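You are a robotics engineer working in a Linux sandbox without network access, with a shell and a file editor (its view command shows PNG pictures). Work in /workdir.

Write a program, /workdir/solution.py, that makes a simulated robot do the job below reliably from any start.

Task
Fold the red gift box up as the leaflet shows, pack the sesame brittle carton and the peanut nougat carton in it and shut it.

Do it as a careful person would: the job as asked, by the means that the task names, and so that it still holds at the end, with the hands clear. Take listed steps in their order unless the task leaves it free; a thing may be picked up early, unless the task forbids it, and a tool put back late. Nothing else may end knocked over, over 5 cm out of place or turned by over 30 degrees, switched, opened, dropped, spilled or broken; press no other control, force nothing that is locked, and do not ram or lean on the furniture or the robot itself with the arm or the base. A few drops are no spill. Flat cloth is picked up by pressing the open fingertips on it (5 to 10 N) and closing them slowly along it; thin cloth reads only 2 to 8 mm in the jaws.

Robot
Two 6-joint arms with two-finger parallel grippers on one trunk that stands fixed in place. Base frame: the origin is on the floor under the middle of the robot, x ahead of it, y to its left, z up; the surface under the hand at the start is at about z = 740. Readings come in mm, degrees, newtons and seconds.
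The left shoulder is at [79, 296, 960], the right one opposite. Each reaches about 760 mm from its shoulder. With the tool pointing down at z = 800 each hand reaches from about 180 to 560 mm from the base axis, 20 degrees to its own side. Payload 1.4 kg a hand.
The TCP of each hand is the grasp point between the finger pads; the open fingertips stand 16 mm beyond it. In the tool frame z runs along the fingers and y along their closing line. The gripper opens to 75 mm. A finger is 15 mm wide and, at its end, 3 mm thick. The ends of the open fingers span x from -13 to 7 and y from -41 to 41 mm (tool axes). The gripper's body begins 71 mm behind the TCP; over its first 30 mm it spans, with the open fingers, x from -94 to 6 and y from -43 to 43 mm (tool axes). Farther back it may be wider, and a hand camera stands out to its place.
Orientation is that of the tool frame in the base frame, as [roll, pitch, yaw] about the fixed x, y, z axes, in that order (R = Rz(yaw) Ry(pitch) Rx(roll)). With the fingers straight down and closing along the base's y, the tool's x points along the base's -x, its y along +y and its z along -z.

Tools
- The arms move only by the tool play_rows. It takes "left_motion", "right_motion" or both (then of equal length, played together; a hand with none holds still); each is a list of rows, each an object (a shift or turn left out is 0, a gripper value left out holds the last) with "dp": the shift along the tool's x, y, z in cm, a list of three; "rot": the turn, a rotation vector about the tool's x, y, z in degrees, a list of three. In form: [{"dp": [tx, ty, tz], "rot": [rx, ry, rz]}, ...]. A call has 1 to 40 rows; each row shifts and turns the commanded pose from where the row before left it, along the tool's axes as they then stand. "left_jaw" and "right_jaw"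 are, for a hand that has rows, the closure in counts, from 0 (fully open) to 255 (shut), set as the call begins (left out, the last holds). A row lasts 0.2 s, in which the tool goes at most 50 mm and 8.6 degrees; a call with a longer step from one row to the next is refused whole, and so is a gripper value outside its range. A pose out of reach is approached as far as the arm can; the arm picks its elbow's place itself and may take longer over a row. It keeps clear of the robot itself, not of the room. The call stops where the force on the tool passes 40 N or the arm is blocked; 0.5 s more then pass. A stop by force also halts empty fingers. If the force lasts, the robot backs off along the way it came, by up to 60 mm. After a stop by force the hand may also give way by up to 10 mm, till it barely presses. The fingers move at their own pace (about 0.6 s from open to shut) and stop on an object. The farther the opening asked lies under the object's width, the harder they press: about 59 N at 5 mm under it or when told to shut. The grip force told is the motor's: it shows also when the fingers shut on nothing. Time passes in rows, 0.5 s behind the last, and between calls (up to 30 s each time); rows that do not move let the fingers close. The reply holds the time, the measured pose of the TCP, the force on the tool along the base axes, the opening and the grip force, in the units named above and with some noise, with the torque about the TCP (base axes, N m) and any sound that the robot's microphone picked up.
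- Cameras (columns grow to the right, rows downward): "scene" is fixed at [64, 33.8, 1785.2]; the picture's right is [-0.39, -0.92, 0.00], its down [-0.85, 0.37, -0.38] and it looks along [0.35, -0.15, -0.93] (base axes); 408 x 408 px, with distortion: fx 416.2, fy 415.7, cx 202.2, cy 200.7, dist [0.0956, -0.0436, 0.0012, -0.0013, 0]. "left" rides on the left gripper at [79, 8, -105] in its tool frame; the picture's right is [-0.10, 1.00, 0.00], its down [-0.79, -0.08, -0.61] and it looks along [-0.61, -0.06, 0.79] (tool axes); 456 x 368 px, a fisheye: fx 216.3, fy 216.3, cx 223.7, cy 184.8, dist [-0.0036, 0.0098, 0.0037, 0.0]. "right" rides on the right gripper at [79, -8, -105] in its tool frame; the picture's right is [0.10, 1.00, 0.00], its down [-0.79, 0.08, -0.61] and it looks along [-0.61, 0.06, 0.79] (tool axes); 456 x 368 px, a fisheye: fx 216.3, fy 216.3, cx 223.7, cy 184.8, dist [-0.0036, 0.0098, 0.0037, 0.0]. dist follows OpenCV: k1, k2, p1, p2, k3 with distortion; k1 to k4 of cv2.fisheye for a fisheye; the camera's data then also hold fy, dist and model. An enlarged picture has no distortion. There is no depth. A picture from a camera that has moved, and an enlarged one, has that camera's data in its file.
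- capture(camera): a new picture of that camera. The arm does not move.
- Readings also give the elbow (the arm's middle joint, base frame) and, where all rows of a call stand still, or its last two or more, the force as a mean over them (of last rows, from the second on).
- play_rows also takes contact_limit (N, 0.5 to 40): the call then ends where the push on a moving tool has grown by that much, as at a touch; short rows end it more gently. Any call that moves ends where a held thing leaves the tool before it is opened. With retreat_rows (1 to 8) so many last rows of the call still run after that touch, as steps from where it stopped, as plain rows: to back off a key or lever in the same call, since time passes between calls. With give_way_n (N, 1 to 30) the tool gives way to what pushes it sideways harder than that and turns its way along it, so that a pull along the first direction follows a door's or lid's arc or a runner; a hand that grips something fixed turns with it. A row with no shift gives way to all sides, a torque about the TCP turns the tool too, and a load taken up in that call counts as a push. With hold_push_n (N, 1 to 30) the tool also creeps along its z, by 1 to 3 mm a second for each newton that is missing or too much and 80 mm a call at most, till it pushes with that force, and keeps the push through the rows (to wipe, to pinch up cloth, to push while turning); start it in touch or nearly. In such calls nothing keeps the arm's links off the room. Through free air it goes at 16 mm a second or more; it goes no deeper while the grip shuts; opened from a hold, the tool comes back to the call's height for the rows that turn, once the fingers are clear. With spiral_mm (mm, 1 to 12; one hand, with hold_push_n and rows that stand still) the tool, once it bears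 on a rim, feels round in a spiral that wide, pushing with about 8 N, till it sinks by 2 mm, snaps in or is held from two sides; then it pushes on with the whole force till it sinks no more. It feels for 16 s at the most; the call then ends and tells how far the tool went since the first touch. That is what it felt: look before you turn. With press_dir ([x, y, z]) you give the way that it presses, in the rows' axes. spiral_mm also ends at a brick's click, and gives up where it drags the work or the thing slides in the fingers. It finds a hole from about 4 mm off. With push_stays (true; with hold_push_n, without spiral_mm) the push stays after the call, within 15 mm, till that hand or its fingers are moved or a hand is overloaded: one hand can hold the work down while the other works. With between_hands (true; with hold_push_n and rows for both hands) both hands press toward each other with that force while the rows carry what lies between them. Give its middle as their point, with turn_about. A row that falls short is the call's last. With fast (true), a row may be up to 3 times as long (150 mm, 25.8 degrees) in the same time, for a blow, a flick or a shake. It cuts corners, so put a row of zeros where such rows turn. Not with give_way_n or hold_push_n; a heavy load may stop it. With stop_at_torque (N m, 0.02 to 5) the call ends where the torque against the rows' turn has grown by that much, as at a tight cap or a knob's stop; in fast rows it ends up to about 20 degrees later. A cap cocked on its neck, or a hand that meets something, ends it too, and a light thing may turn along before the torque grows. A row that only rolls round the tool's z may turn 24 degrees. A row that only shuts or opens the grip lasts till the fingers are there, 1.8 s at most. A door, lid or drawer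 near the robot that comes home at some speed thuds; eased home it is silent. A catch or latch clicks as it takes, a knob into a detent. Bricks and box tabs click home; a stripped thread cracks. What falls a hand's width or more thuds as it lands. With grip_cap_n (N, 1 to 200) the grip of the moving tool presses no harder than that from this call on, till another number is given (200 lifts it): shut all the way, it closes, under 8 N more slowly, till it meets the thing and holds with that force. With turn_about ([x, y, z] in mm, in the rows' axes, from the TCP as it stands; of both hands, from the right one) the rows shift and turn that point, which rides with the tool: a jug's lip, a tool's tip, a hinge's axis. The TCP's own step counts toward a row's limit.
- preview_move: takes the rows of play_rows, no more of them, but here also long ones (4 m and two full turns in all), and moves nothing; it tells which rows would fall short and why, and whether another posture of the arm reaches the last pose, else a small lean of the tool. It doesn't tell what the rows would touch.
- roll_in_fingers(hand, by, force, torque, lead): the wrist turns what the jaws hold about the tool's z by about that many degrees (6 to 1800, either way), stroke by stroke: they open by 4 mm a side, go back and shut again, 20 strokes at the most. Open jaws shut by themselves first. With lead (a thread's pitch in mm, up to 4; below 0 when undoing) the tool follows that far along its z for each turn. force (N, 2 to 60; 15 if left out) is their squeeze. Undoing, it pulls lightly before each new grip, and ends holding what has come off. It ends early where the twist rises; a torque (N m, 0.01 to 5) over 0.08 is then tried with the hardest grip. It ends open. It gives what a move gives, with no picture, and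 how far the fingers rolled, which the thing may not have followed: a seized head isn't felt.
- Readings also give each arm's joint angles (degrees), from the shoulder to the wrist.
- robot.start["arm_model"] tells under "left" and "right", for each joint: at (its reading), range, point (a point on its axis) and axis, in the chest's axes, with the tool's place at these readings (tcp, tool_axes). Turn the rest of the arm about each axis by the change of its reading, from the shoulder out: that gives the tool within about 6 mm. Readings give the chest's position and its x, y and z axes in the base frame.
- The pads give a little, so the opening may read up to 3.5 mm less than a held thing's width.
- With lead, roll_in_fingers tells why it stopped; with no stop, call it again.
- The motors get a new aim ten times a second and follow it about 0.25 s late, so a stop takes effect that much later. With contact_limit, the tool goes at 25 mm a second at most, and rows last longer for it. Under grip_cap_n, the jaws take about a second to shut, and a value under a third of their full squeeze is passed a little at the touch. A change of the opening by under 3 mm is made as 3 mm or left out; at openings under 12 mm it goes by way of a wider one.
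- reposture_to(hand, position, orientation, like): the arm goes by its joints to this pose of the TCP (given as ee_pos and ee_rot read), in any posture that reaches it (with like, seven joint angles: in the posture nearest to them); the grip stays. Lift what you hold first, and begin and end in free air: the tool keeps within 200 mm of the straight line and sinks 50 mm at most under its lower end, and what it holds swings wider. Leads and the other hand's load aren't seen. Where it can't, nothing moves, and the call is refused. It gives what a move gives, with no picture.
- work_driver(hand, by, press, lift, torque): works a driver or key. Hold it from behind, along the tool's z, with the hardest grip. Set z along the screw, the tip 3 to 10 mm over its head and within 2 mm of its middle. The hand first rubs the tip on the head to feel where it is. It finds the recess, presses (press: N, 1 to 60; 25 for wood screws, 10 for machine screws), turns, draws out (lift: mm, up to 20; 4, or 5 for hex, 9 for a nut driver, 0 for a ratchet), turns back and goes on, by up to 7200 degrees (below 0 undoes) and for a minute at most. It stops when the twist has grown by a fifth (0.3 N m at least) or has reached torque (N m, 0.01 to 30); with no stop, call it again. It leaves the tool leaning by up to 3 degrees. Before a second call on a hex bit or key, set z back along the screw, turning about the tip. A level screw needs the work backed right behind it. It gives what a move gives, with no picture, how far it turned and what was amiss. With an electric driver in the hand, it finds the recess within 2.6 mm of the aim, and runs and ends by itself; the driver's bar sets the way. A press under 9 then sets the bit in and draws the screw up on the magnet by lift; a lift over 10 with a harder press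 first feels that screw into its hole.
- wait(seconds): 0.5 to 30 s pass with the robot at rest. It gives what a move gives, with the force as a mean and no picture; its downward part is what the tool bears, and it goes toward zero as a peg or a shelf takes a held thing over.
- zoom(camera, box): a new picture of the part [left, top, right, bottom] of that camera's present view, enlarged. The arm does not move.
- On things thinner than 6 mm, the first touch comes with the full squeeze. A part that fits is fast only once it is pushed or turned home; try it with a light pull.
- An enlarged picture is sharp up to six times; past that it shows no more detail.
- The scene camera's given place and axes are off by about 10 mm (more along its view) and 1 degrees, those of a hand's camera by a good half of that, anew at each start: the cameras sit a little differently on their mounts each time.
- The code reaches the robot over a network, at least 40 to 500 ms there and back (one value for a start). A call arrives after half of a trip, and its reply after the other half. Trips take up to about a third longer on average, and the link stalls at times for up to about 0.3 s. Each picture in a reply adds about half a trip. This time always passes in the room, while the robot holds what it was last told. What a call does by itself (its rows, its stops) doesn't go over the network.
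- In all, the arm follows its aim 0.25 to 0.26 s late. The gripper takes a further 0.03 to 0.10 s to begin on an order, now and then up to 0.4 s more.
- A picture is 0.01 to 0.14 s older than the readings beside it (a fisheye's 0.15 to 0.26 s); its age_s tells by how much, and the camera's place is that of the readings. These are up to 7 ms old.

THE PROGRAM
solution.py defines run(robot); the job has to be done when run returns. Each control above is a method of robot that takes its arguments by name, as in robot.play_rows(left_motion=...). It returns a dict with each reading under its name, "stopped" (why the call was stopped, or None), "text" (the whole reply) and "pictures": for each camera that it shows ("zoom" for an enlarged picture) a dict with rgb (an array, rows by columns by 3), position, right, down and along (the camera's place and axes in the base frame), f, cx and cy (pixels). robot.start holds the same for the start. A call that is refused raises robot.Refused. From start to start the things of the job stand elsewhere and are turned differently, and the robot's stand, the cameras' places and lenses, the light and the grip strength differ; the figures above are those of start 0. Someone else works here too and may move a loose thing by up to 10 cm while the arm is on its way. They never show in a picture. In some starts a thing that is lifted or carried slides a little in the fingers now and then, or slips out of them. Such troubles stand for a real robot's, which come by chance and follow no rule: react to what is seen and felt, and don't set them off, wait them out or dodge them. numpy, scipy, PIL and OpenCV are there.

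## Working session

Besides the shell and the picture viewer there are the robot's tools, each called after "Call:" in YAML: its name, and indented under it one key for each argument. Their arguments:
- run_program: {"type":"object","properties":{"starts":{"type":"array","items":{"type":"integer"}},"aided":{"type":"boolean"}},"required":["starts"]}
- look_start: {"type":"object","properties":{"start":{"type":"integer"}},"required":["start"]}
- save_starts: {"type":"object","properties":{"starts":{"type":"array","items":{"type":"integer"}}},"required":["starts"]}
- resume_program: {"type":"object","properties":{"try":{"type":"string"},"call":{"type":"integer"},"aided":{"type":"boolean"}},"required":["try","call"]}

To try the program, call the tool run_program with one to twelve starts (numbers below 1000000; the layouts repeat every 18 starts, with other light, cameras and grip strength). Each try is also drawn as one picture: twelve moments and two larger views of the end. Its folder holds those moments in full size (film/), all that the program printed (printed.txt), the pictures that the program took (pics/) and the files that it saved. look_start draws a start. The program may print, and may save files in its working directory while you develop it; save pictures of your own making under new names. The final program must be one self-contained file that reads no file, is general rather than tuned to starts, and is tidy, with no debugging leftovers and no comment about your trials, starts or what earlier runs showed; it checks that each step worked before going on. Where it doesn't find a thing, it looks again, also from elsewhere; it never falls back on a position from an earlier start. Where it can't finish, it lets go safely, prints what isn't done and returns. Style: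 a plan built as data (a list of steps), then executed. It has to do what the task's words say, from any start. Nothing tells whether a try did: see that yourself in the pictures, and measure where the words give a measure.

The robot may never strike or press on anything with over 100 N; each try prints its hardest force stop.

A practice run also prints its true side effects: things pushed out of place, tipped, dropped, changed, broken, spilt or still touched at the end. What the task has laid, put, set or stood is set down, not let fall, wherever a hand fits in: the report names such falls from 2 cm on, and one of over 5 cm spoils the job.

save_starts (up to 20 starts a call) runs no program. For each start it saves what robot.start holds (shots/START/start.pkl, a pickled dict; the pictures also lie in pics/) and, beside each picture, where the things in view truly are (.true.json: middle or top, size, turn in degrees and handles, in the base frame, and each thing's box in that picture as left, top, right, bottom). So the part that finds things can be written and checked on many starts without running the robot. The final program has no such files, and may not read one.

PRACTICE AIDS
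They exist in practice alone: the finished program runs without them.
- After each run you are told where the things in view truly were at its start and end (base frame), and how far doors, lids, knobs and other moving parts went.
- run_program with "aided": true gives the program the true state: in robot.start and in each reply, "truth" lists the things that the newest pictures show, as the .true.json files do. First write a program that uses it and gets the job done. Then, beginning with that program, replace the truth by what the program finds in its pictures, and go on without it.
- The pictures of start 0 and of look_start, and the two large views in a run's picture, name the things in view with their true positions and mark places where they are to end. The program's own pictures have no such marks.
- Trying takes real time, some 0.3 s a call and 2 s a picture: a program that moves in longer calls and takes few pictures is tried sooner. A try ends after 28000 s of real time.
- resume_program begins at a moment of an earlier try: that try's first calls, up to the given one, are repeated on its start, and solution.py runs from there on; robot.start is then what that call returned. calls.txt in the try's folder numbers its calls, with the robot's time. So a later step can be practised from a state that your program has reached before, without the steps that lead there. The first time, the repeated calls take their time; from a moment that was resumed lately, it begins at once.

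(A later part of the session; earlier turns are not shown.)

Call:
run_program:
  starts: [36,37,38,40,41,42,45,48,49,50,51,53]
  aided: true

```text
start 36: the program ran to its end; ended at 1019 s after 541 calls; force stops 0; side effects: none; picture: runs/079_start36/film.png
truly, at the start (base frame, mm): red gift box middle [400.0, -45.0, 741.0], turned -127.0 degrees; sesame brittle carton middle [547.0, 163.0, 749.0], turned -32.0 degrees; red gift box inside top [404.0, -48.0, 742.0], turned -127.0 degrees; peanut nougat carton middle [327.0, 317.0, 749.0], turned -29.0 degrees; red gift box right front ear middle [276.0, -76.0, 741.0], turned to -0.0 degrees (shut 90.0, open 0.0); red gift box right outer wall middle [336.0, -131.0, 741.0], turned to -0.0 degrees (shut 90.0, open 0.0); red gift box front wall middle [335.0, 4.0, 741.0], turned to 0.0 degrees (shut 90.0, open 0.0); red gift box right wall top middle [317.0, -156.0, 741.0], turned to 0.0 degrees (shut 90.0, open 0.0); red gift box right inner wall middle [299.0, -181.0, 741.0], turned to 0.0 degrees (shut 90.0, open 0.0); red gift box right back ear middle [406.0, -173.0, 741.0], turned to 0.0 degrees (shut 90.0, open 0.0); red gift box back wall middle [467.0, -95.0, 741.0], turned to -0.0 degrees (shut 90.0, open 0.0); red gift box left front ear middle [395.0, 83.0, 741.0], turned to -0.0 degrees (shut 90.0, open 0.0); red gift box left outer wall middle [465.0, 41.0, 741.0], turned to -0.0 degrees (shut 90.0, open 0.0); red gift box left wall top middle [483.0, 66.0, 741.0], turned to 0.0 degrees (shut 90.0, open 0.0); red gift box left back ear middle [525.0, -14.0, 741.0], turned to 0.0 degrees (shut 90.0, open 0.0); red gift box right lid wing middle [478.0, -218.0, 741.0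], turned to 0.0 degrees (shut 90.0, open 0.0)
truly, at the end (base frame, mm): red gift box middle [446.0, 41.0, 741.0], turned -106.0 degrees; sesame brittle carton middle [477.0, 34.0, 751.0], turned -105.0 degrees; red gift box inside top [450.0, 40.0, 742.0], turned -106.0 degrees; peanut nougat carton middle [423.0, 48.0, 751.0], turned -103.0 degrees; red gift box left lid wing middle [471.0, 108.0, 833.0], turned to 85.8 degrees (shut 90.0, open 0.0); red gift box tuck flap middle [420.0, 48.0, 879.0], turned to 78.0 degrees (shut 90.0, open 0.0); red gift box left wall top middle [467.0, 115.0, 799.0], turned to 88.1 degrees (shut 90.0, open 0.0); red gift box left outer wall middle [468.0, 117.0, 770.0], turned to 89.5 degrees (shut 90.0, open 0.0); red gift box left inner wall middle [466.0, 112.0, 771.0], turned to 91.2 degrees (shut 90.0, open 0.0); red gift box lid middle [470.0, 34.0, 843.0], turned to 31.3 degrees (shut 90.0, open 0.0); red gift box right lid wing middle [433.0, -29.0, 833.0], turned to 85.7 degrees (shut 90.0, open 0.0); red gift box front wall middle [395.0, 56.0, 770.0], turned to 90.2 degrees (shut 90.0, open 0.0); red gift box right wall top middle [426.0, -32.0, 799.0], turned to 87.5 degrees (shut 90.0, open 0.0); red gift box right outer wall middle [425.0, -34.0, 770.0], turned to 89.5 degrees (shut 90.0, open 0.0); red gift box right inner wall middle [426.0, -30.0, 771.0], turned to 91.8 degrees (shut 90.0, open 0.0); red gift box right back ear middle [454.0, -40.0, 768.0], turned to 89.5 degrees (shut 90.0, open 0.0)
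truly, parts that move: red gift box right front ear turns from 90 (shut) to 0 (open) degrees: -0 at the start, -9.2 to 163.1 on the way, 89.5 at the end; red gift box right outer wall turns from 90 (shut) to 0 (open) degrees: -0 at the start, -2.9 to 90.5 on the way, 89.5 at the end; red gift box front wall turns from 90 (shut) to 0 (open) degrees: 0 at the start, 0 to 145.5 on the way, 90.2 at the end; red gift box right wall top turns from 90 (shut) to 0 (open) degrees: 0 at the start, -0.3 to 103.3 on the way, 87.5 at the end; red gift box right inner wall turns from 90 (shut) to 0 (open) degrees: 0 at the start, 0 to 111.6 on the way, 91.8 at the end; red gift box right back ear turns from 90 (shut) to 0 (open) degrees: 0 at the start, -61.8 to 168.7 on the way, 89.5 at the end; red gift box back wall turns from 90 (shut) to 0 (open) degrees: -0 at the start, -0.5 to 92.4 on the way, 90.8 at the end; red gift box left front ear turns from 90 (shut) to 0 (open) degrees: -0 at the start, -9.2 to 162.5 on the way, 89.5 at the end
FAILED step 19 t=1018 real=1274 shut the lid: the right fingers missed the card | shut the lid: the left fingers missed the card | shut the lid: the right fingers missed the card | shut the lid: the left fingers missed the card | shut the lid: the right fingers missed the card

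start 37: the program ran to its end; ended at 1075 s after 578 calls; force stops 0; side effects: none; picture: runs/079_start37/film.png
truly, at the start (base frame, mm): red gift box middle [292.0, -57.0, 741.0], turned -81.0 degrees; sesame brittle carton middle [280.0, 253.0, 749.0], turned -171.0 degrees; red gift box inside top [296.0, -56.0, 742.0], turned -81.0 degrees; peanut nougat carton middle [453.0, 182.0, 749.0], turned -118.0 degrees; red gift box left inner wall middle [265.0, 110.0, 741.0], turned to 0.0 degrees (shut 90.0, open 0.0); green round plug middle [392.0, 368.0, 746.0], turned -90.0 degrees; red gift box left wall top middle [270.0, 80.0, 741.0], turned to 0.0 degrees (shut 90.0, open 0.0); green lead middle [272.0, 390.0, 742.0]; red gift box left back ear middle [356.0, 54.0, 741.0], turned to 0.0 degrees (shut 90.0, open 0.0); red gift box left outer wall middle [275.0, 49.0, 741.0], turned to -0.0 degrees (shut 90.0, open 0.0); green flat plug middle [391.0, 412.0, 745.0], turned -90.0 degrees; red gift box front wall middle [211.0, -70.0, 741.0], turned to 0.0 degrees (shut 90.0, open 0.0); red gift box left lid wing middle [440.0, 60.0, 741.0], turned to 0.0 degrees (shut 90.0, open 0.0); red gift box right outer wall middle [309.0, -163.0, 741.0], turned to -0.0 degrees (shut 90.0, open 0.0); red gift box back wall middle [373.0, -44.0, 741.0], turned to -0.0 degrees (shut 90.0, open 0.0); red gift box right front ear middle [228.0, -168.0, 741.0], turned to -0.0 degrees (shut 90.0, open 0.0)
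truly, at the end (base frame, mm): red gift box middle [371.0, 0.0, 741.0], turned -89.0 degrees; red gift box right wall top middle [372.0, -77.0, 799.0], turned to 88.0 degrees (shut 90.0, open 0.0); red gift box left wall top middle [370.0, 76.0, 799.0], turned to 87.5 degrees (shut 90.0, open 0.0); red gift box right lid wing middle [372.0, -71.0, 775.0], turned to 89.0 degrees (shut 90.0, open 0.0); red gift box right outer wall middle [372.0, -79.0, 770.0], turned to 89.5 degrees (shut 90.0, open 0.0); red gift box left outer wall middle [370.0, 78.0, 770.0], turned to 89.5 degrees (shut 90.0, open 0.0); red gift box left lid wing middle [370.0, 70.0, 775.0], turned to 89.0 degrees (shut 90.0, open 0.0); red gift box right inner wall middle [372.0, -74.0, 771.0], turned to 91.2 degrees (shut 90.0, open 0.0); red gift box left inner wall middle [370.0, 73.0, 771.0], turned to 91.8 degrees (shut 90.0, open 0.0); red gift box right back ear middle [402.0, -76.0, 768.0], turned to 89.5 degrees (shut 90.0, open 0.0); red gift box lid middle [371.0, 0.0, 797.0], turned to 90.9 degrees (shut 90.0, open 0.0); red gift box front wall middle [317.0, -1.0, 770.0], turned to 89.1 degrees (shut 90.0, open 0.0); red gift box back wall middle [424.0, 1.0, 770.0], turned to 91.3 degrees (shut 90.0, open 0.0); green round plug middle [392.0, 368.0, 746.0], turned -90.0 degrees; green lead middle [272.0, 390.0, 742.0]; green flat plug middle [391.0, 412.0, 745.0], turned -90.0 degrees
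truly, parts that move: red gift box left inner wall turns from 90 (shut) to 0 (open) degrees: 0 at the start, -0.1 to 110.1 on the way, 91.8 at the end; red gift box left wall top turns from 90 (shut) to 0 (open) degrees: 0 at the start, -0.4 to 103.3 on the way, 87.5 at the end; red gift box left back ear turns from 90 (shut) to 0 (open) degrees: 0 at the start, -33.3 to 157.6 on the way, 89.5 at the end; red gift box left outer wall turns from 90 (shut) to 0 (open) degrees: -0 at the start, -2.7 to 90.5 on the way, 89.5 at the end; red gift box front wall turns from 90 (shut) to 0 (open) degrees: 0 at the start, 0 to 145 on the way, 89.1 at the end; red gift box left lid wing turns from 90 (shut) to 0 (open) degrees: 0 at the start, -0.7 to 107.5 on the way, 89 at the end; red gift box right outer wall turns from 90 (shut) to 0 (open) degrees: -0 at the start, -1.3 to 90.5 on the way, 89.5 at the end; red gift box back wall turns from 90 (shut) to 0 (open) degrees: -0 at the start, -0.2 to 93.4 on the way, 91.3 at the end
OK step 19 t=1074 real=1322

start 38: the program ran to its end; ended at 1048 s after 572 calls; force stops 0; side effects: none; picture: runs/079_start38/film.png
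truly, at the start (base frame, mm): red gift box middle [433.0, -195.0, 741.0], turned -114.0 degrees; sesame brittle carton middle [371.0, 37.0, 749.0], turned -6.0 degrees; red gift box inside top [436.0, -197.0, 742.0], turned -114.0 degrees; peanut nougat carton middle [554.0, 164.0, 749.0], turned 149.0 degrees; purple lead middle [422.0, 400.0, 742.0]; price ticket middle [436.0, -590.0, 768.0], turned -90.0 degrees; catch cup middle [385.0, -699.0, 757.0], turned -82.0 degrees; ticket rest middle [435.0, -590.0, 749.0], turned -90.0 degrees; purple flat plug middle [541.0, 422.0, 745.0], turned -90.0 degrees; green lead middle [422.0, 290.0, 742.0]; purple round plug middle [542.0, 378.0, 746.0], turned -90.0 degrees; wheel housing middle [515.0, -690.0, 783.0], turned -96.0 degrees; green flat plug middle [541.0, 312.0, 745.0], turned -90.0 degrees; red gift box right inner wall middle [364.0, -351.0, 741.0], turned to 0.0 degrees (shut 90.0, open 0.0); green round plug middle [542.0, 268.0, 746.0], turned -90.0 degrees; red gift box right wall top middle [376.0, -322.0, 741.0], turned to 0.0 degrees (shut 90.0, open 0.0)
truly, at the end (base frame, mm): sesame brittle carton middle [381.0, -5.0, 751.0], turned 94.0 degrees; red gift box right wall top middle [356.0, -80.0, 799.0], turned to 88.3 degrees (shut 90.0, open 0.0); red gift box left wall top middle [343.0, 72.0, 799.0], turned to 87.6 degrees (shut 90.0, open 0.0); red gift box left front ear middle [313.0, 69.0, 769.0], turned to 89.5 degrees (shut 90.0, open 0.0); red gift box right outer wall middle [356.0, -83.0, 770.0], turned to 89.5 degrees (shut 90.0, open 0.0); red gift box left outer wall middle [343.0, 74.0, 770.0], turned to 89.5 degrees (shut 90.0, open 0.0); red gift box right inner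 wall middle [356.0, -77.0, 771.0], turned to 91.0 degrees (shut 90.0, open 0.0); red gift box left inner wall middle [344.0, 69.0, 771.0], turned to 91.7 degrees (shut 90.0, open 0.0); red gift box lid middle [350.0, -4.0, 797.0], turned to 90.9 degrees (shut 90.0, open 0.0); red gift box front wall middle [296.0, -9.0, 770.0], turned to 89.1 degrees (shut 90.0, open 0.0); green lead middle [422.0, 290.0, 742.0]; green round plug middle [542.0, 268.0, 746.0], turned -90.0 degrees; purple lead middle [422.0, 400.0, 742.0]; green flat plug middle [541.0, 312.0, 745.0], turned -90.0 degrees; purple round plug middle [542.0, 378.0, 746.0], turned -90.0 degrees; purple flat plug middle [541.0, 422.0, 745.0], turned -90.0 degrees
truly, parts that move: red gift box right inner wall turns from 90 (shut) to 0 (open) degrees: 0 at the start, 0 to 110.4 on the way, 91 at the end; red gift box right wall top turns from 90 (shut) to 0 (open) degrees: 0 at the start, -0.3 to 103.5 on the way, 88.3 at the end; red gift box front wall turns from 90 (shut) to 0 (open) degrees: 0 at the start, 0 to 145.1 on the way, 89.1 at the end; red gift box right front ear turns from 90 (shut) to 0 (open) degrees: -0 at the start, -8.3 to 160.5 on the way, 89.5 at the end; red gift box right outer wall turns from 90 (shut) to 0 (open) degrees: -0 at the start, -3.2 to 90.5 on the way, 89.5 at the end; red gift box left front ear turns from 90 (shut) to 0 (open) degrees: -0 at the start, -8.2 to 160.4 on the way, 89.5 at the end; red gift box left outer wall turns from 90 (shut) to 0 (open) degrees: -0 at the start, -4.3 to 90.5 on the way, 89.5 at the end; red gift box right back ear turns from 90 (shut) to 0 (open) degrees: 0 at the start, -63.4 to 167.9 on the way, 89.5 at the end
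OK step 19 t=1048 real=1323

start 40: the program ran to its end; ended at 1163 s after 619 calls; force stops 0; side effects: none; picture: runs/079_start40/film.png
truly, at the start (base frame, mm): red gift box middle [332.0, -115.0, 741.0], turned -51.0 degrees; sesame brittle carton middle [277.0, 189.0, 749.0], turned 70.0 degrees; red gift box inside top [335.0, -113.0, 742.0], turned -51.0 degrees; peanut nougat carton middle [383.0, 208.0, 749.0], turned 114.0 degrees; purple lead middle [272.0, 450.0, 742.0]; purple flat plug middle [391.0, 472.0, 745.0], turned -90.0 degrees; green lead middle [272.0, 340.0, 742.0]; purple round plug middle [392.0, 428.0, 746.0], turned -90.0 degrees; red gift box front wall middle [269.0, -167.0, 741.0], turned to 0.0 degrees (shut 90.0, open 0.0); green flat plug middle [391.0, 362.0, 745.0], turned -90.0 degrees; red gift box right front ear middle [332.0, -243.0, 741.0], turned to -0.0 degrees (shut 90.0, open 0.0); red gift box left front ear middle [207.0, -89.0, 741.0], turned to -0.0 degrees (shut 90.0, open 0.0); red gift box right outer wall middle [400.0, -199.0, 741.0], turned to -0.0 degrees (shut 90.0, open 0.0); red gift box left outer wall middle [265.0, -32.0, 741.0], turned to -0.0 degrees (shut 90.0, open 0.0); red gift box back wall middle [397.0, -63.0, 741.0], turned to -0.0 degrees (shut 90.0, open 0.0); green round plug middle [392.0, 318.0, 746.0], turned -90.0 degrees
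truly, at the end (base frame, mm): red gift box middle [347.0, -9.0, 741.0], turned -90.0 degrees; red gift box right wall top middle [347.0, -85.0, 799.0], turned to 87.8 degrees (shut 90.0, open 0.0); red gift box left wall top middle [347.0, 67.0, 799.0], turned to 87.8 degrees (shut 90.0, open 0.0); red gift box right outer wall middle [347.0, -88.0, 770.0], turned to 89.5 degrees (shut 90.0, open 0.0); red gift box left outer wall middle [347.0, 70.0, 770.0], turned to 89.5 degrees (shut 90.0, open 0.0); red gift box right inner wall middle [347.0, -82.0, 771.0], turned to 91.5 degrees (shut 90.0, open 0.0); red gift box left inner wall middle [347.0, 64.0, 771.0], turned to 91.5 degrees (shut 90.0, open 0.0); red gift box right back ear middle [377.0, -85.0, 768.0], turned to 89.5 degrees (shut 90.0, open 0.0); red gift box lid middle [347.0, -9.0, 797.0], turned to 90.9 degrees (shut 90.0, open 0.0); red gift box front wall middle [293.0, -9.0, 770.0], turned to 89.1 degrees (shut 90.0, open 0.0); red gift box back wall middle [400.0, -9.0, 770.0], turned to 91.3 degrees (shut 90.0, open 0.0); green round plug middle [392.0, 318.0, 746.0], turned -90.0 degrees; green lead middle [272.0, 340.0, 742.0]; green flat plug middle [391.0, 362.0, 745.0], turned -90.0 degrees; purple round plug middle [392.0, 428.0, 746.0], turned -90.0 degrees; purple lead middle [272.0, 450.0, 742.0]
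truly, parts that move: red gift box front wall turns from 90 (shut) to 0 (open) degrees: 0 at the start, 0 to 146.1 on the way, 89.1 at the end; red gift box right front ear turns from 90 (shut) to 0 (open) degrees: -0 at the start, -10.4 to 160.1 on the way, 89.5 at the end; red gift box left front ear turns from 90 (shut) to 0 (open) degrees: -0 at the start, -10.4 to 162 on the way, 89.5 at the end; red gift box right outer wall turns from 90 (shut) to 0 (open) degrees: -0 at the start, -2 to 90.5 on the way, 89.5 at the end; red gift box left outer wall turns from 90 (shut) to 0 (open) degrees: -0 at the start, -1.3 to 90.5 on the way, 89.5 at the end; red gift box back wall turns from 90 (shut) to 0 (open) degrees: -0 at the start, -0.2 to 91.3 on the way, 91.3 at the end; red gift box right wall top turns from 90 (shut) to 0 (open) degrees: 0 at the start, -0.3 to 103.6 on the way, 87.8 at the end; red gift box right inner wall turns from 90 (shut) to 0 (open) degrees: 0 at the start, 0 to 111.2 on the way, 91.5 at the end
OK step 19 t=1162 real=1440

start 41: the program ran to its end; ended at 1189 s after 558 calls; force stops 0; side effects: none; picture: runs/079_start41/film.png
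truly, at the start (base frame, mm): red gift box middle [349.0, -107.0, 741.0], turned -79.0 degrees; sesame brittle carton middle [383.0, 131.0, 750.0], turned -133.0 degrees; red gift box inside top [353.0, -106.0, 742.0], turned -79.0 degrees; peanut nougat carton middle [559.0, 123.0, 749.0], turned 86.0 degrees; red gift box front wall middle [269.0, -123.0, 741.0], turned to -0.0 degrees (shut 90.0, open 0.0); red gift box right front ear middle [290.0, -220.0, 741.0], turned to -0.0 degrees (shut 90.0, open 0.0); red gift box right outer wall middle [371.0, -212.0, 741.0], turned to -0.0 degrees (shut 90.0, open 0.0); red gift box left front ear middle [250.0, -25.0, 741.0], turned to -0.0 degrees (shut 90.0, open 0.0); red gift box left inner wall middle [316.0, 60.0, 741.0], turned to -0.0 degrees (shut 90.0, open 0.0); red gift box back wall middle [430.0, -90.0, 741.0], turned to 0.0 degrees (shut 90.0, open 0.0); red gift box left outer wall middle [328.0, -1.0, 741.0], turned to -0.0 degrees (shut 90.0, open 0.0); red gift box right wall top middle [377.0, -243.0, 741.0], turned to -0.0 degrees (shut 90.0, open 0.0); red gift box left wall top middle [322.0, 29.0, 741.0], turned to -0.0 degrees (shut 90.0, open 0.0); red gift box right back ear middle [448.0, -188.0, 741.0], turned to 0.0 degrees (shut 90.0, open 0.0); red gift box left back ear middle [409.0, 7.0, 741.0], turned to 0.0 degrees (shut 90.0, open 0.0); red gift box right inner wall middle [383.0, -273.0, 741.0], turned to -0.0 degrees (shut 90.0, open 0.0)
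truly, at the end (base frame, mm): red gift box middle [346.0, -13.0, 741.0], turned -90.0 degrees; sesame brittle carton middle [378.0, -16.0, 751.0], turned 90.0 degrees; red gift box inside top [350.0, -13.0, 742.0], turned -90.0 degrees; red gift box left wall top middle [346.0, 63.0, 799.0], turned to 88.3 degrees (shut 90.0, open 0.0); red gift box right wall top middle [347.0, -90.0, 799.0], turned to 87.6 degrees (shut 90.0, open 0.0); red gift box left lid wing middle [345.0, 57.0, 777.0], turned to 88.9 degrees (shut 90.0, open 0.0); red gift box right lid wing middle [346.0, -84.0, 776.0], turned to 88.9 degrees (shut 90.0, open 0.0); red gift box left outer wall middle [346.0, 65.0, 770.0], turned to 89.5 degrees (shut 90.0, open 0.0); red gift box right outer wall middle [347.0, -92.0, 770.0], turned to 89.5 degrees (shut 90.0, open 0.0); red gift box left inner wall middle [346.0, 60.0, 771.0], turned to 91.0 degrees (shut 90.0, open 0.0); red gift box right inner wall middle [347.0, -87.0, 771.0], turned to 91.7 degrees (shut 90.0, open 0.0); red gift box left back ear middle [376.0, 63.0, 768.0], turned to 89.5 degrees (shut 90.0, open 0.0); red gift box lid middle [346.0, -13.0, 798.0], turned to 89.6 degrees (shut 90.0, open 0.0); red gift box front wall middle [292.0, -14.0, 770.0], turned to 89.1 degrees (shut 90.0, open 0.0); red gift box back wall middle [399.0, -13.0, 770.0], turned to 91.3 degrees (shut 90.0, open 0.0); green lead middle [372.0, 340.0, 742.0]
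truly, parts that move: red gift box front wall turns from 90 (shut) to 0 (open) degrees: -0 at the start, -0 to 144.5 on the way, 89.1 at the end; red gift box right front ear turns from 90 (shut) to 0 (open) degrees: -0 at the start, -7.2 to 159.4 on the way, 89.5 at the end; red gift box right outer wall turns from 90 (shut) to 0 (open) degrees: -0 at the start, -2 to 90.5 on the way, 89.5 at the end; red gift box left front ear turns from 90 (shut) to 0 (open) degrees: -0 at the start, -7.1 to 162 on the way, 89.5 at the end; red gift box left inner wall turns from 90 (shut) to 0 (open) degrees: -0 at the start, -0.1 to 111.4 on the way, 91 at the end; red gift box back wall turns from 90 (shut) to 0 (open) degrees: 0 at the start, -0.5 to 91.9 on the way, 91.3 at the end; red gift box left outer wall turns from 90 (shut) to 0 (open) degrees: -0 at the start, -0.2 to 90.5 on the way, 89.5 at the end; red gift box right wall top turns from 90 (shut) to 0 (open) degrees: -0 at the start, -0.3 to 102.6 on the way, 87.6 at the end
OK step 19 t=1188 real=1424

start 42: the program ran to its end; ended at 1136 s after 560 calls; force stops 0; side effects: none; picture: runs/079_start42/film.png
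truly, at the start (base frame, mm): red gift box middle [289.0, -189.0, 741.0], turned -97.0 degrees; sesame brittle carton middle [291.0, 102.0, 749.0], turned 45.0 degrees; red gift box inside top [293.0, -190.0, 742.0], turned -97.0 degrees; peanut nougat carton middle [467.0, 106.0, 749.0], turned 11.0 degrees; red gift box back wall middle [371.0, -199.0, 741.0], turned to -0.0 degrees (shut 90.0, open 0.0); red gift box right back ear middle [357.0, -298.0, 741.0], turned to 0.0 degrees (shut 90.0, open 0.0); red gift box left back ear middle [382.0, -101.0, 741.0], turned to 0.0 degrees (shut 90.0, open 0.0); red gift box lid middle [452.0, -210.0, 741.0], turned to -0.0 degrees (shut 90.0, open 0.0); red gift box right outer wall middle [276.0, -296.0, 741.0], turned to -0.0 degrees (shut 90.0, open 0.0); red gift box left outer wall middle [303.0, -82.0, 741.0], turned to -0.0 degrees (shut 90.0, open 0.0); purple lead middle [322.0, 400.0, 742.0]; red gift box front wall middle [208.0, -179.0, 741.0], turned to 0.0 degrees (shut 90.0, open 0.0); red gift box right lid wing middle [442.0, -301.0, 741.0], turned to 0.0 degrees (shut 90.0, open 0.0); red gift box left lid wing middle [465.0, -119.0, 741.0], turned to 0.0 degrees (shut 90.0, open 0.0); red gift box right wall top middle [272.0, -327.0, 741.0], turned to 0.0 degrees (shut 90.0, open 0.0); red gift box left wall top middle [307.0, -51.0, 741.0], turned to 0.0 degrees (shut 90.0, open 0.0)
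truly, at the end (base frame, mm): sesame brittle carton middle [383.0, -2.0, 751.0], turned 89.0 degrees; red gift box inside top [356.0, -2.0, 742.0], turned -90.0 degrees; red gift box right wall top middle [352.0, -78.0, 799.0], turned to 88.2 degrees (shut 90.0, open 0.0); red gift box left wall top middle [352.0, 74.0, 799.0], turned to 88.0 degrees (shut 90.0, open 0.0); red gift box left front ear middle [322.0, 74.0, 769.0], turned to 89.5 degrees (shut 90.0, open 0.0); red gift box right outer wall middle [352.0, -81.0, 770.0], turned to 89.5 degrees (shut 90.0, open 0.0); red gift box right inner wall middle [352.0, -75.0, 771.0], turned to 91.1 degrees (shut 90.0, open 0.0); red gift box left outer wall middle [352.0, 76.0, 770.0], turned to 89.5 degrees (shut 90.0, open 0.0); red gift box left inner wall middle [352.0, 71.0, 771.0], turned to 91.3 degrees (shut 90.0, open 0.0); red gift box lid middle [352.0, -2.0, 797.0], turned to 90.9 degrees (shut 90.0, open 0.0); red gift box front wall middle [298.0, -2.0, 770.0], turned to 89.1 degrees (shut 90.0, open 0.0); green lead middle [322.0, 290.0, 742.0]; green round plug middle [442.0, 268.0, 746.0], turned -90.0 degrees; purple lead middle [322.0, 400.0, 742.0]; purple round plug middle [442.0, 378.0, 746.0], turned -90.0 degrees; purple flat plug middle [441.0, 422.0, 745.0], turned -90.0 degrees
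truly, parts that move: red gift box back wall turns from 90 (shut) to 0 (open) degrees: -0 at the start, -0.2 to 91.9 on the way, 91.3 at the end; red gift box right back ear turns from 90 (shut) to 0 (open) degrees: 0 at the start, -52.5 to 166.1 on the way, 89.5 at the end; red gift box left back ear turns from 90 (shut) to 0 (open) degrees: 0 at the start, -52.5 to 159 on the way, 89.5 at the end; red gift box lid turns from 90 (shut) to 0 (open) degrees: -0 at the start, -59.7 to 90.9 on the way, 90.9 at the end; red gift box right outer wall turns from 90 (shut) to 0 (open) degrees: -0 at the start, -2.5 to 90.5 on the way, 89.5 at the end; red gift box left outer wall turns from 90 (shut) to 0 (open) degrees: -0 at the start, -1.2 to 90.5 on the way, 89.5 at the end; red gift box front wall turns from 90 (shut) to 0 (open) degrees: 0 at the start, 0 to 144.9 on the way, 89.1 at the end; red gift box right lid wing turns from 90 (shut) to 0 (open) degrees: 0 at the start, 0 to 107.2 on the way, 89 at the end
OK step 19 t=1135 real=1386

start 45: the program ran to its end; ended at 1080 s after 575 calls; force stops 0; side effects: none; picture: runs/079_start45/film.png
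truly, at the start (base frame, mm): red gift box middle [355.0, -129.0, 741.0], turned -98.0 degrees; sesame brittle carton middle [377.0, 206.0, 749.0], turned 6.0 degrees; red gift box inside top [359.0, -130.0, 742.0], turned -98.0 degrees; peanut nougat carton middle [438.0, 36.0, 751.0], turned 150.0 degrees; purple lead middle [372.0, 400.0, 742.0]; red gift box front wall middle [274.0, -117.0, 741.0], turned to -0.0 degrees (shut 90.0, open 0.0); red gift box right front ear middle [261.0, -216.0, 741.0], turned to -0.0 degrees (shut 90.0, open 0.0); red gift box right outer wall middle [340.0, -235.0, 741.0], turned to -0.0 degrees (shut 90.0, open 0.0); red gift box right wall top middle [336.0, -266.0, 741.0], turned to -0.0 degrees (shut 90.0, open 0.0); red gift box right inner wall middle [331.0, -297.0, 741.0], turned to -0.0 degrees (shut 90.0, open 0.0); red gift box left front ear middle [289.0, -19.0, 741.0], turned to -0.0 degrees (shut 90.0, open 0.0); red gift box back wall middle [437.0, -141.0, 741.0], turned to 0.0 degrees (shut 90.0, open 0.0); green lead middle [372.0, 290.0, 742.0]; red gift box right back ear middle [421.0, -239.0, 741.0], turned to 0.0 degrees (shut 90.0, open 0.0); red gift box left outer wall middle [371.0, -23.0, 741.0], turned to -0.0 degrees (shut 90.0, open 0.0); red gift box left wall top middle [375.0, 8.0, 741.0], turned to -0.0 degrees (shut 90.0, open 0.0)
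truly, at the end (base frame, mm): red gift box middle [356.0, -1.0, 741.0], turned -89.0 degrees; red gift box right wall top middle [357.0, -77.0, 799.0], turned to 87.7 degrees (shut 90.0, open 0.0); red gift box left wall top middle [355.0, 75.0, 799.0], turned to 87.4 degrees (shut 90.0, open 0.0); red gift box right lid wing middle [356.0, -72.0, 777.0], turned to 88.9 degrees (shut 90.0, open 0.0); red gift box right outer wall middle [357.0, -80.0, 770.0], turned to 89.5 degrees (shut 90.0, open 0.0); red gift box left outer wall middle [355.0, 77.0, 770.0], turned to 89.5 degrees (shut 90.0, open 0.0); red gift box right back ear middle [387.0, -77.0, 768.0], turned to 89.5 degrees (shut 90.0, open 0.0); red gift box lid middle [356.0, -1.0, 798.0], turned to 89.3 degrees (shut 90.0, open 0.0); red gift box front wall middle [302.0, -2.0, 770.0], turned to 89.1 degrees (shut 90.0, open 0.0); green lead middle [372.0, 290.0, 742.0]; red gift box back wall middle [409.0, -1.0, 770.0], turned to 91.3 degrees (shut 90.0, open 0.0); green round plug middle [492.0, 268.0, 746.0], turned -90.0 degrees; green flat plug middle [491.0, 312.0, 745.0], turned -90.0 degrees; purple lead middle [372.0, 400.0, 742.0]; purple round plug middle [492.0, 378.0, 746.0], turned -90.0 degrees; purple flat plug middle [491.0, 422.0, 745.0], turned -90.0 degrees
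truly, parts that move: red gift box front wall turns from 90 (shut) to 0 (open) degrees: -0 at the start, -0 to 145.7 on the way, 89.1 at the end; red gift box right front ear turns from 90 (shut) to 0 (open) degrees: -0 at the start, -9.4 to 159.6 on the way, 89.5 at the end; red gift box right outer wall turns from 90 (shut) to 0 (open) degrees: -0 at the start, -2.4 to 90.5 on the way, 89.5 at the end; red gift box right wall top turns from 90 (shut) to 0 (open) degrees: -0 at the start, -0.3 to 103.4 on the way, 87.7 at the end; red gift box right inner wall turns from 90 (shut) to 0 (open) degrees: -0 at the start, -0 to 111.5 on the way, 91.6 at the end; red gift box left front ear turns from 90 (shut) to 0 (open) degrees: -0 at the start, -9.4 to 161.1 on the way, 89.5 at the end; red gift box back wall turns from 90 (shut) to 0 (open) degrees: 0 at the start, -0.4 to 92.9 on the way, 91.3 at the end; red gift box right back ear turns from 90 (shut) to 0 (open) degrees: 0 at the start, -56.8 to 166.5 on the way, 89.5 at the end
OK step 19 t=1080 real=1333

start 48: the program ran to its end; ended at 1209 s after 548 calls; force stops 0; side effects: none; picture: runs/079_start48/film.png
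truly, at the start (base frame, mm): red gift box middle [405.0, -19.0, 741.0], turned -76.0 degrees; sesame brittle carton middle [329.0, 228.0, 749.0], turned -170.0 degrees; red gift box inside top [409.0, -18.0, 742.0], turned -76.0 degrees; peanut nougat carton middle [376.0, 350.0, 749.0], turned -132.0 degrees; red gift box front wall middle [326.0, -39.0, 741.0], turned to 0.0 degrees (shut 90.0, open 0.0); green lead middle [372.0, 440.0, 742.0]; red gift box left inner wall middle [364.0, 146.0, 741.0], turned to 0.0 degrees (shut 90.0, open 0.0); red gift box left front ear middle [303.0, 58.0, 741.0], turned to -0.0 degrees (shut 90.0, open 0.0); red gift box right front ear middle [351.0, -135.0, 741.0], turned to -0.0 degrees (shut 90.0, open 0.0); green round plug middle [492.0, 418.0, 746.0], turned -90.0 degrees; red gift box left wall top middle [372.0, 116.0, 741.0], turned to 0.0 degrees (shut 90.0, open 0.0); red gift box left outer wall middle [379.0, 85.0, 741.0], turned to -0.0 degrees (shut 90.0, open 0.0); red gift box right outer wall middle [431.0, -123.0, 741.0], turned to -0.0 degrees (shut 90.0, open 0.0); green flat plug middle [491.0, 462.0, 745.0], turned -90.0 degrees; red gift box left back ear middle [460.0, 97.0, 741.0], turned to 0.0 degrees (shut 90.0, open 0.0); red gift box right wall top middle [439.0, -154.0, 741.0], turned to 0.0 degrees (shut 90.0, open 0.0)
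truly, at the end (base frame, mm): red gift box middle [344.0, 1.0, 741.0], turned -91.0 degrees; red gift box right wall top middle [343.0, -75.0, 799.0], turned to 87.7 degrees (shut 90.0, open 0.0); red gift box left wall top middle [345.0, 78.0, 799.0], turned to 88.0 degrees (shut 90.0, open 0.0); red gift box right lid wing middle [342.0, -69.0, 776.0], turned to 88.9 degrees (shut 90.0, open 0.0); red gift box right outer wall middle [343.0, -77.0, 770.0], turned to 89.5 degrees (shut 90.0, open 0.0); red gift box left outer wall middle [345.0, 80.0, 770.0], turned to 89.5 degrees (shut 90.0, open 0.0); red gift box right inner wall middle [343.0, -72.0, 771.0], turned to 91.6 degrees (shut 90.0, open 0.0); red gift box left inner wall middle [344.0, 75.0, 771.0], turned to 91.3 degrees (shut 90.0, open 0.0); red gift box right back ear middle [373.0, -75.0, 768.0], turned to 89.5 degrees (shut 90.0, open 0.0); red gift box lid middle [344.0, 1.0, 798.0], turned to 90.0 degrees (shut 90.0, open 0.0); red gift box front wall middle [290.0, 2.0, 770.0], turned to 89.3 degrees (shut 90.0, open 0.0); red gift box back wall middle [397.0, 1.0, 770.0], turned to 91.1 degrees (shut 90.0, open 0.0); green lead middle [372.0, 440.0, 742.0]; ticket rest middle [385.0, -440.0, 749.0], turned -90.0 degrees; green round plug middle [492.0, 418.0, 746.0], turned -90.0 degrees; green flat plug middle [491.0, 462.0, 745.0], turned -90.0 degrees
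truly, parts that move: red gift box front wall turns from 90 (shut) to 0 (open) degrees: 0 at the start, 0 to 144.8 on the way, 89.3 at the end; red gift box left inner wall turns from 90 (shut) to 0 (open) degrees: 0 at the start, -0.4 to 111.4 on the way, 91.3 at the end; red gift box left front ear turns from 90 (shut) to 0 (open) degrees: -0 at the start, -7.7 to 161.1 on the way, 89.5 at the end; red gift box right front ear turns from 90 (shut) to 0 (open) degrees: -0 at the start, -7.7 to 160.5 on the way, 89.5 at the end; red gift box left wall top turns from 90 (shut) to 0 (open) degrees: 0 at the start, -0.5 to 100.5 on the way, 88 at the end; red gift box left outer wall turns from 90 (shut) to 0 (open) degrees: -0 at the start, -1.5 to 90.5 on the way, 89.5 at the end; red gift box right outer wall turns from 90 (shut) to 0 (open) degrees: -0 at the start, -2.9 to 90.5 on the way, 89.5 at the end; red gift box left back ear turns from 90 (shut) to 0 (open) degrees: 0 at the start, -55.6 to 159.2 on the way, 89.5 at the end
OK step 19 t=1208 real=1454

start 49: the program ran to its end; ended at 1242 s after 596 calls; force stops 0; side effects: none; picture: runs/079_start49/film.png
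truly, at the start (base frame, mm): red gift box middle [319.0, -81.0, 741.0], turned -74.0 degrees; sesame brittle carton middle [369.0, 101.0, 750.0], turned 148.0 degrees; red gift box inside top [323.0, -80.0, 742.0], turned -74.0 degrees; peanut nougat carton middle [555.0, 172.0, 749.0], turned 89.0 degrees; red gift box right outer wall middle [349.0, -185.0, 741.0], turned to -0.0 degrees (shut 90.0, open 0.0); red gift box right wall top middle [357.0, -215.0, 741.0], turned to -0.0 degrees (shut 90.0, open 0.0); red gift box right back ear middle [424.0, -155.0, 741.0], turned to 0.0 degrees (shut 90.0, open 0.0); purple lead middle [322.0, 450.0, 742.0]; red gift box right inner wall middle [366.0, -244.0, 741.0], turned to -0.0 degrees (shut 90.0, open 0.0); red gift box right front ear middle [269.0, -199.0, 741.0], turned to -0.0 degrees (shut 90.0, open 0.0); red gift box back wall middle [398.0, -59.0, 741.0], turned to 0.0 degrees (shut 90.0, open 0.0); purple flat plug middle [441.0, 472.0, 745.0], turned -90.0 degrees; red gift box front wall middle [240.0, -104.0, 741.0], turned to -0.0 degrees (shut 90.0, open 0.0); purple round plug middle [442.0, 428.0, 746.0], turned -90.0 degrees; red gift box right lid wing middle [503.0, -124.0, 741.0], turned to 0.0 degrees (shut 90.0, open 0.0); red gift box lid middle [476.0, -36.0, 741.0], turned to -0.0 degrees (shut 90.0, open 0.0)
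truly, at the end (base frame, mm): red gift box middle [359.0, -5.0, 741.0], turned -87.0 degrees; red gift box right wall top middle [363.0, -82.0, 799.0], turned to 87.9 degrees (shut 90.0, open 0.0); red gift box left wall top middle [355.0, 71.0, 799.0], turned to 87.3 degrees (shut 90.0, open 0.0); red gift box right lid wing middle [362.0, -76.0, 775.0], turned to 89.0 degrees (shut 90.0, open 0.0); red gift box right outer wall middle [363.0, -84.0, 770.0], turned to 89.5 degrees (shut 90.0, open 0.0); red gift box left outer wall middle [355.0, 73.0, 770.0], turned to 89.5 degrees (shut 90.0, open 0.0); red gift box right inner wall middle [362.0, -79.0, 771.0], turned to 91.4 degrees (shut 90.0, open 0.0); red gift box left inner wall middle [355.0, 68.0, 771.0], turned to 92.0 degrees (shut 90.0, open 0.0); red gift box right back ear middle [392.0, -80.0, 768.0], turned to 89.5 degrees (shut 90.0, open 0.0); red gift box lid middle [359.0, -5.0, 797.0], turned to 90.9 degrees (shut 90.0, open 0.0); red gift box front wall middle [305.0, -8.0, 770.0], turned to 89.1 degrees (shut 90.0, open 0.0); red gift box back wall middle [412.0, -3.0, 770.0], turned to 91.3 degrees (shut 90.0, open 0.0); green lead middle [322.0, 340.0, 742.0]; green round plug middle [442.0, 318.0, 746.0], turned -90.0 degrees; purple lead middle [322.0, 450.0, 742.0]; purple flat plug middle [441.0, 472.0, 745.0], turned -90.0 degrees
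truly, parts that move: red gift box right outer wall turns from 90 (shut) to 0 (open) degrees: -0 at the start, -1.3 to 90.5 on the way, 89.5 at the end; red gift box right wall top turns from 90 (shut) to 0 (open) degrees: -0 at the start, -0.2 to 103.1 on the way, 87.9 at the end; red gift box right back ear turns from 90 (shut) to 0 (open) degrees: 0 at the start, -45.8 to 165.8 on the way, 89.5 at the end; red gift box right inner wall turns from 90 (shut) to 0 (open) degrees: -0 at the start, -0 to 110.7 on the way, 91.4 at the end; red gift box right front ear turns from 90 (shut) to 0 (open) degrees: -0 at the start, -6.4 to 159.5 on the way, 89.5 at the end; red gift box back wall turns from 90 (shut) to 0 (open) degrees: 0 at the start, -0.2 to 92.1 on the way, 91.3 at the end; red gift box front wall turns from 90 (shut) to 0 (open) degrees: -0 at the start, -0 to 143.8 on the way, 89.1 at the end; red gift box right lid wing turns from 90 (shut) to 0 (open) degrees: 0 at the start, 0 to 108.8 on the way, 89 at the end
OK step 19 t=1241 real=1580 again 14

start 50: the program ran to its end; ended at 1226 s after 601 calls; force stops 1, the hardest at 40 N; side effects: none; picture: runs/079_start50/film.png
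truly, at the start (base frame, mm): red gift box middle [423.0, 9.0, 741.0], turned -83.0 degrees; sesame brittle carton middle [407.0, 273.0, 749.0], turned 161.0 degrees; red gift box inside top [427.0, 10.0, 742.0], turned -83.0 degrees; peanut nougat carton middle [515.0, 232.0, 749.0], turned -90.0 degrees; red gift box right front ear middle [355.0, -99.0, 741.0], turned to -0.0 degrees (shut 90.0, open 0.0); red gift box front wall middle [342.0, -1.0, 741.0], turned to 0.0 degrees (shut 90.0, open 0.0); red gift box left inner wall middle [403.0, 177.0, 741.0], turned to 0.0 degrees (shut 90.0, open 0.0); red gift box right outer wall middle [436.0, -98.0, 741.0], turned to -0.0 degrees (shut 90.0, open 0.0); red gift box right wall top middle [440.0, -129.0, 741.0], turned to 0.0 degrees (shut 90.0, open 0.0); red gift box left wall top middle [406.0, 147.0, 741.0], turned to 0.0 degrees (shut 90.0, open 0.0); red gift box right inner wall middle [444.0, -159.0, 741.0], turned to 0.0 degrees (shut 90.0, open 0.0); red gift box left outer wall middle [410.0, 116.0, 741.0], turned to -0.0 degrees (shut 90.0, open 0.0); red gift box left front ear middle [331.0, 98.0, 741.0], turned to -0.0 degrees (shut 90.0, open 0.0); green lead middle [422.0, 440.0, 742.0]; red gift box right back ear middle [516.0, -80.0, 741.0], turned to 0.0 degrees (shut 90.0, open 0.0); red gift box left back ear middle [491.0, 117.0, 741.0], turned to 0.0 degrees (shut 90.0, open 0.0)
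truly, at the end (base frame, mm): red gift box middle [344.0, -7.0, 741.0], turned -88.0 degrees; peanut nougat carton middle [322.0, -6.0, 751.0], turned -90.0 degrees; red gift box right wall top middle [346.0, -83.0, 799.0], turned to 88.0 degrees (shut 90.0, open 0.0); red gift box left wall top middle [342.0, 70.0, 799.0], turned to 88.1 degrees (shut 90.0, open 0.0); red gift box right lid wing middle [344.0, -77.0, 776.0], turned to 88.9 degrees (shut 90.0, open 0.0); red gift box right outer wall middle [346.0, -85.0, 770.0], turned to 89.5 degrees (shut 90.0, open 0.0); red gift box left lid wing middle [341.0, 64.0, 776.0], turned to 88.9 degrees (shut 90.0, open 0.0); red gift box left outer wall middle [342.0, 72.0, 770.0], turned to 89.5 degrees (shut 90.0, open 0.0); red gift box left inner wall middle [342.0, 67.0, 771.0], turned to 91.2 degrees (shut 90.0, open 0.0); red gift box right back ear middle [375.0, -82.0, 768.0], turned to 89.5 degrees (shut 90.0, open 0.0); red gift box left back ear middle [371.0, 70.0, 768.0], turned to 89.5 degrees (shut 90.0, open 0.0); red gift box lid middle [344.0, -7.0, 798.0], turned to 89.7 degrees (shut 90.0, open 0.0); red gift box tuck flap middle [292.0, -8.0, 771.0], turned to 89.9 degrees (shut 90.0, open 0.0); red gift box front wall middle [290.0, -8.0, 770.0], turned to 89.1 degrees (shut 90.0, open 0.0); red gift box back wall middle [397.0, -5.0, 770.0], turned to 91.3 degrees (shut 90.0, open 0.0); price ticket middle [436.0, -440.0, 768.0], turned -90.0 degrees
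truly, parts that move: red gift box right front ear turns from 90 (shut) to 0 (open) degrees: -0 at the start, -8.3 to 161.2 on the way, 89.5 at the end; red gift box front wall turns from 90 (shut) to 0 (open) degrees: 0 at the start, 0 to 145.1 on the way, 89.1 at the end; red gift box left inner wall turns from 90 (shut) to 0 (open) degrees: 0 at the start, 0 to 105 on the way, 91.2 at the end; red gift box right outer wall turns from 90 (shut) to 0 (open) degrees: -0 at the start, -2.4 to 90.5 on the way, 89.5 at the end; red gift box right wall top turns from 90 (shut) to 0 (open) degrees: 0 at the start, -0.3 to 102.8 on the way, 88 at the end; red gift box left wall top turns from 90 (shut) to 0 (open) degrees: 0 at the start, -0.5 to 103.9 on the way, 88.1 at the end; red gift box right inner wall turns from 90 (shut) to 0 (open) degrees: 0 at the start, 0 to 103.1 on the way, 91.3 at the end; red gift box left outer wall turns from 90 (shut) to 0 (open) degrees: -0 at the start, -2.4 to 90.5 on the way, 89.5 at the end
OK step 19 t=1225 real=1502 raise the back wall: a move fell short (stopped in row 6 (right hand): the force on the tool passed its limit  | again 4

start 51: the program ran to its end; ended at 1075 s after 572 calls; force stops 0; side effects: none; picture: runs/079_start51/film.png
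truly, at the start (base frame, mm): red gift box middle [343.0, -192.0, 741.0], turned -88.0 degrees; sesame brittle carton middle [295.0, 74.0, 749.0], turned -57.0 degrees; red gift box inside top [347.0, -192.0, 742.0], turned -88.0 degrees; peanut nougat carton middle [427.0, 17.0, 749.0], turned 129.0 degrees; purple lead middle [322.0, 350.0, 742.0]; purple flat plug middle [441.0, 372.0, 745.0], turned -90.0 degrees; purple round plug middle [442.0, 328.0, 746.0], turned -90.0 degrees; green lead middle [322.0, 240.0, 742.0]; green flat plug middle [441.0, 262.0, 745.0], turned -90.0 degrees; red gift box right front ear middle [266.0, -295.0, 741.0], turned to -0.0 degrees (shut 90.0, open 0.0); red gift box right outer wall middle [347.0, -300.0, 741.0], turned to -0.0 degrees (shut 90.0, open 0.0); red gift box right wall top middle [348.0, -331.0, 741.0], turned to 0.0 degrees (shut 90.0, open 0.0); red gift box right inner wall middle [350.0, -362.0, 741.0], turned to 0.0 degrees (shut 90.0, open 0.0); red gift box front wall middle [261.0, -195.0, 741.0], turned to 0.0 degrees (shut 90.0, open 0.0); green round plug middle [442.0, 218.0, 746.0], turned -90.0 degrees; red gift box right back ear middle [428.0, -288.0, 741.0], turned to 0.0 degrees (shut 90.0, open 0.0)
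truly, at the end (base frame, mm): sesame brittle carton middle [379.0, 0.0, 751.0], turned -96.0 degrees; red gift box inside top [355.0, -2.0, 742.0], turned -91.0 degrees; peanut nougat carton middle [327.0, 0.0, 751.0], turned 88.0 degrees; red gift box right wall top middle [350.0, -79.0, 799.0], turned to 88.2 degrees (shut 90.0, open 0.0); red gift box left wall top middle [353.0, 74.0, 799.0], turned to 87.6 degrees (shut 90.0, open 0.0); red gift box right lid wing middle [349.0, -73.0, 776.0], turned to 88.9 degrees (shut 90.0, open 0.0); red gift box right outer wall middle [350.0, -81.0, 770.0], turned to 89.5 degrees (shut 90.0, open 0.0); red gift box right inner wall middle [350.0, -76.0, 771.0], turned to 91.1 degrees (shut 90.0, open 0.0); red gift box left outer wall middle [353.0, 76.0, 770.0], turned to 89.5 degrees (shut 90.0, open 0.0); red gift box left inner wall middle [353.0, 71.0, 771.0], turned to 91.7 degrees (shut 90.0, open 0.0); green lead middle [322.0, 240.0, 742.0]; red gift box lid middle [351.0, -2.0, 798.0], turned to 89.6 degrees (shut 90.0, open 0.0); red gift box front wall middle [297.0, -1.0, 770.0], turned to 89.1 degrees (shut 90.0, open 0.0); green round plug middle [442.0, 218.0, 746.0], turned -90.0 degrees; green flat plug middle [441.0, 262.0, 745.0], turned -90.0 degrees; purple lead middle [322.0, 350.0, 742.0]
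truly, parts that move: red gift box right front ear turns from 90 (shut) to 0 (open) degrees: -0 at the start, -6.8 to 159.7 on the way, 89.5 at the end; red gift box right outer wall turns from 90 (shut) to 0 (open) degrees: -0 at the start, -2.7 to 90.5 on the way, 89.5 at the end; red gift box right wall top turns from 90 (shut) to 0 (open) degrees: 0 at the start, -0.5 to 103.6 on the way, 88.2 at the end; red gift box right inner wall turns from 90 (shut) to 0 (open) degrees: 0 at the start, 0 to 110.9 on the way, 91.1 at the end; red gift box front wall turns from 90 (shut) to 0 (open) degrees: 0 at the start, 0 to 144.3 on the way, 89.1 at the end; red gift box right back ear turns from 90 (shut) to 0 (open) degrees: 0 at the start, -51.5 to 166.2 on the way, 89.5 at the end; red gift box back wall turns from 90 (shut) to 0 (open) degrees: -0 at the start, -0.4 to 92.1 on the way, 91.3 at the end; red gift box left outer wall turns from 90 (shut) to 0 (open) degrees: -0 at the start, -2 to 90.4 on the way, 89.5 at the end
OK step 19 t=1075 real=1407

start 53: the program ran to its end; ended at 1098 s after 603 calls; force stops 0; side effects: none; picture: runs/079_start53/film.png
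truly, at the start (base frame, mm): red gift box middle [289.0, -119.0, 741.0], turned -109.0 degrees; sesame brittle carton middle [324.0, 192.0, 749.0], turned -29.0 degrees; red gift box inside top [293.0, -120.0, 742.0], turned -109.0 degrees; peanut nougat carton middle [545.0, 104.0, 749.0], turned 67.0 degrees; red gift box back wall middle [367.0, -146.0, 741.0], turned to -0.0 degrees (shut 90.0, open 0.0); red gift box front wall middle [211.0, -91.0, 741.0], turned to 0.0 degrees (shut 90.0, open 0.0); red gift box left outer wall middle [325.0, -17.0, 741.0], turned to -0.0 degrees (shut 90.0, open 0.0); red gift box left back ear middle [398.0, -52.0, 741.0], turned to 0.0 degrees (shut 90.0, open 0.0); red gift box right outer wall middle [253.0, -220.0, 741.0], turned to -0.0 degrees (shut 90.0, open 0.0); red gift box right back ear middle [332.0, -239.0, 741.0], turned to 0.0 degrees (shut 90.0, open 0.0); green round plug middle [442.0, 268.0, 746.0], turned -90.0 degrees; green lead middle [322.0, 290.0, 742.0]; red gift box left inner wall middle [345.0, 41.0, 741.0], turned to 0.0 degrees (shut 90.0, open 0.0); red gift box left wall top middle [335.0, 12.0, 741.0], turned to 0.0 degrees (shut 90.0, open 0.0); red gift box left front ear middle [246.0, 2.0, 741.0], turned to -0.0 degrees (shut 90.0, open 0.0); red gift box lid middle [443.0, -173.0, 741.0], turned to -0.0 degrees (shut 90.0, open 0.0)
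truly, at the end (base frame, mm): red gift box middle [355.0, -3.0, 741.0], turned -91.0 degrees; red gift box inside top [359.0, -3.0, 742.0], turned -91.0 degrees; red gift box right wall top middle [354.0, -79.0, 799.0], turned to 87.6 degrees (shut 90.0, open 0.0); red gift box left wall top middle [356.0, 73.0, 799.0], turned to 88.3 degrees (shut 90.0, open 0.0); red gift box left front ear middle [325.0, 74.0, 769.0], turned to 89.5 degrees (shut 90.0, open 0.0); red gift box right outer wall middle [354.0, -81.0, 770.0], turned to 89.5 degrees (shut 90.0, open 0.0); red gift box left outer wall middle [356.0, 76.0, 770.0], turned to 89.5 degrees (shut 90.0, open 0.0); red gift box right inner wall middle [354.0, -76.0, 771.0], turned to 91.7 degrees (shut 90.0, open 0.0); red gift box left inner wall middle [356.0, 71.0, 771.0], turned to 91.0 degrees (shut 90.0, open 0.0); red gift box left back ear middle [385.0, 73.0, 768.0], turned to 89.5 degrees (shut 90.0, open 0.0); red gift box lid middle [355.0, -3.0, 798.0], turned to 89.8 degrees (shut 90.0, open 0.0); red gift box front wall middle [301.0, -2.0, 770.0], turned to 89.1 degrees (shut 90.0, open 0.0); green lead middle [322.0, 290.0, 742.0]; green round plug middle [442.0, 268.0, 746.0], turned -90.0 degrees; green flat plug middle [441.0, 312.0, 745.0], turned -90.0 degrees; purple lead middle [322.0, 400.0, 742.0]
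truly, parts that move: red gift box back wall turns from 90 (shut) to 0 (open) degrees: -0 at the start, -0.2 to 91.6 on the way, 91.3 at the end; red gift box front wall turns from 90 (shut) to 0 (open) degrees: 0 at the start, 0 to 144.6 on the way, 89.1 at the end; red gift box left outer wall turns from 90 (shut) to 0 (open) degrees: -0 at the start, -2.9 to 90.5 on the way, 89.5 at the end; red gift box left back ear turns from 90 (shut) to 0 (open) degrees: 0 at the start, -37.6 to 159.4 on the way, 89.5 at the end; red gift box right outer wall turns from 90 (shut) to 0 (open) degrees: -0 at the start, -2.3 to 90.5 on the way, 89.5 at the end; red gift box right back ear turns from 90 (shut) to 0 (open) degrees: 0 at the start, -37.6 to 163.3 on the way, 89.5 at the end; red gift box left inner wall turns from 90 (shut) to 0 (open) degrees: 0 at the start, -0.2 to 108.8 on the way, 91 at the end; red gift box left wall top turns from 90 (shut) to 0 (open) degrees: 0 at the start, -0.4 to 103.8 on the way, 88.3 at the end
OK step 19 t=1098 real=1440 again 14
```

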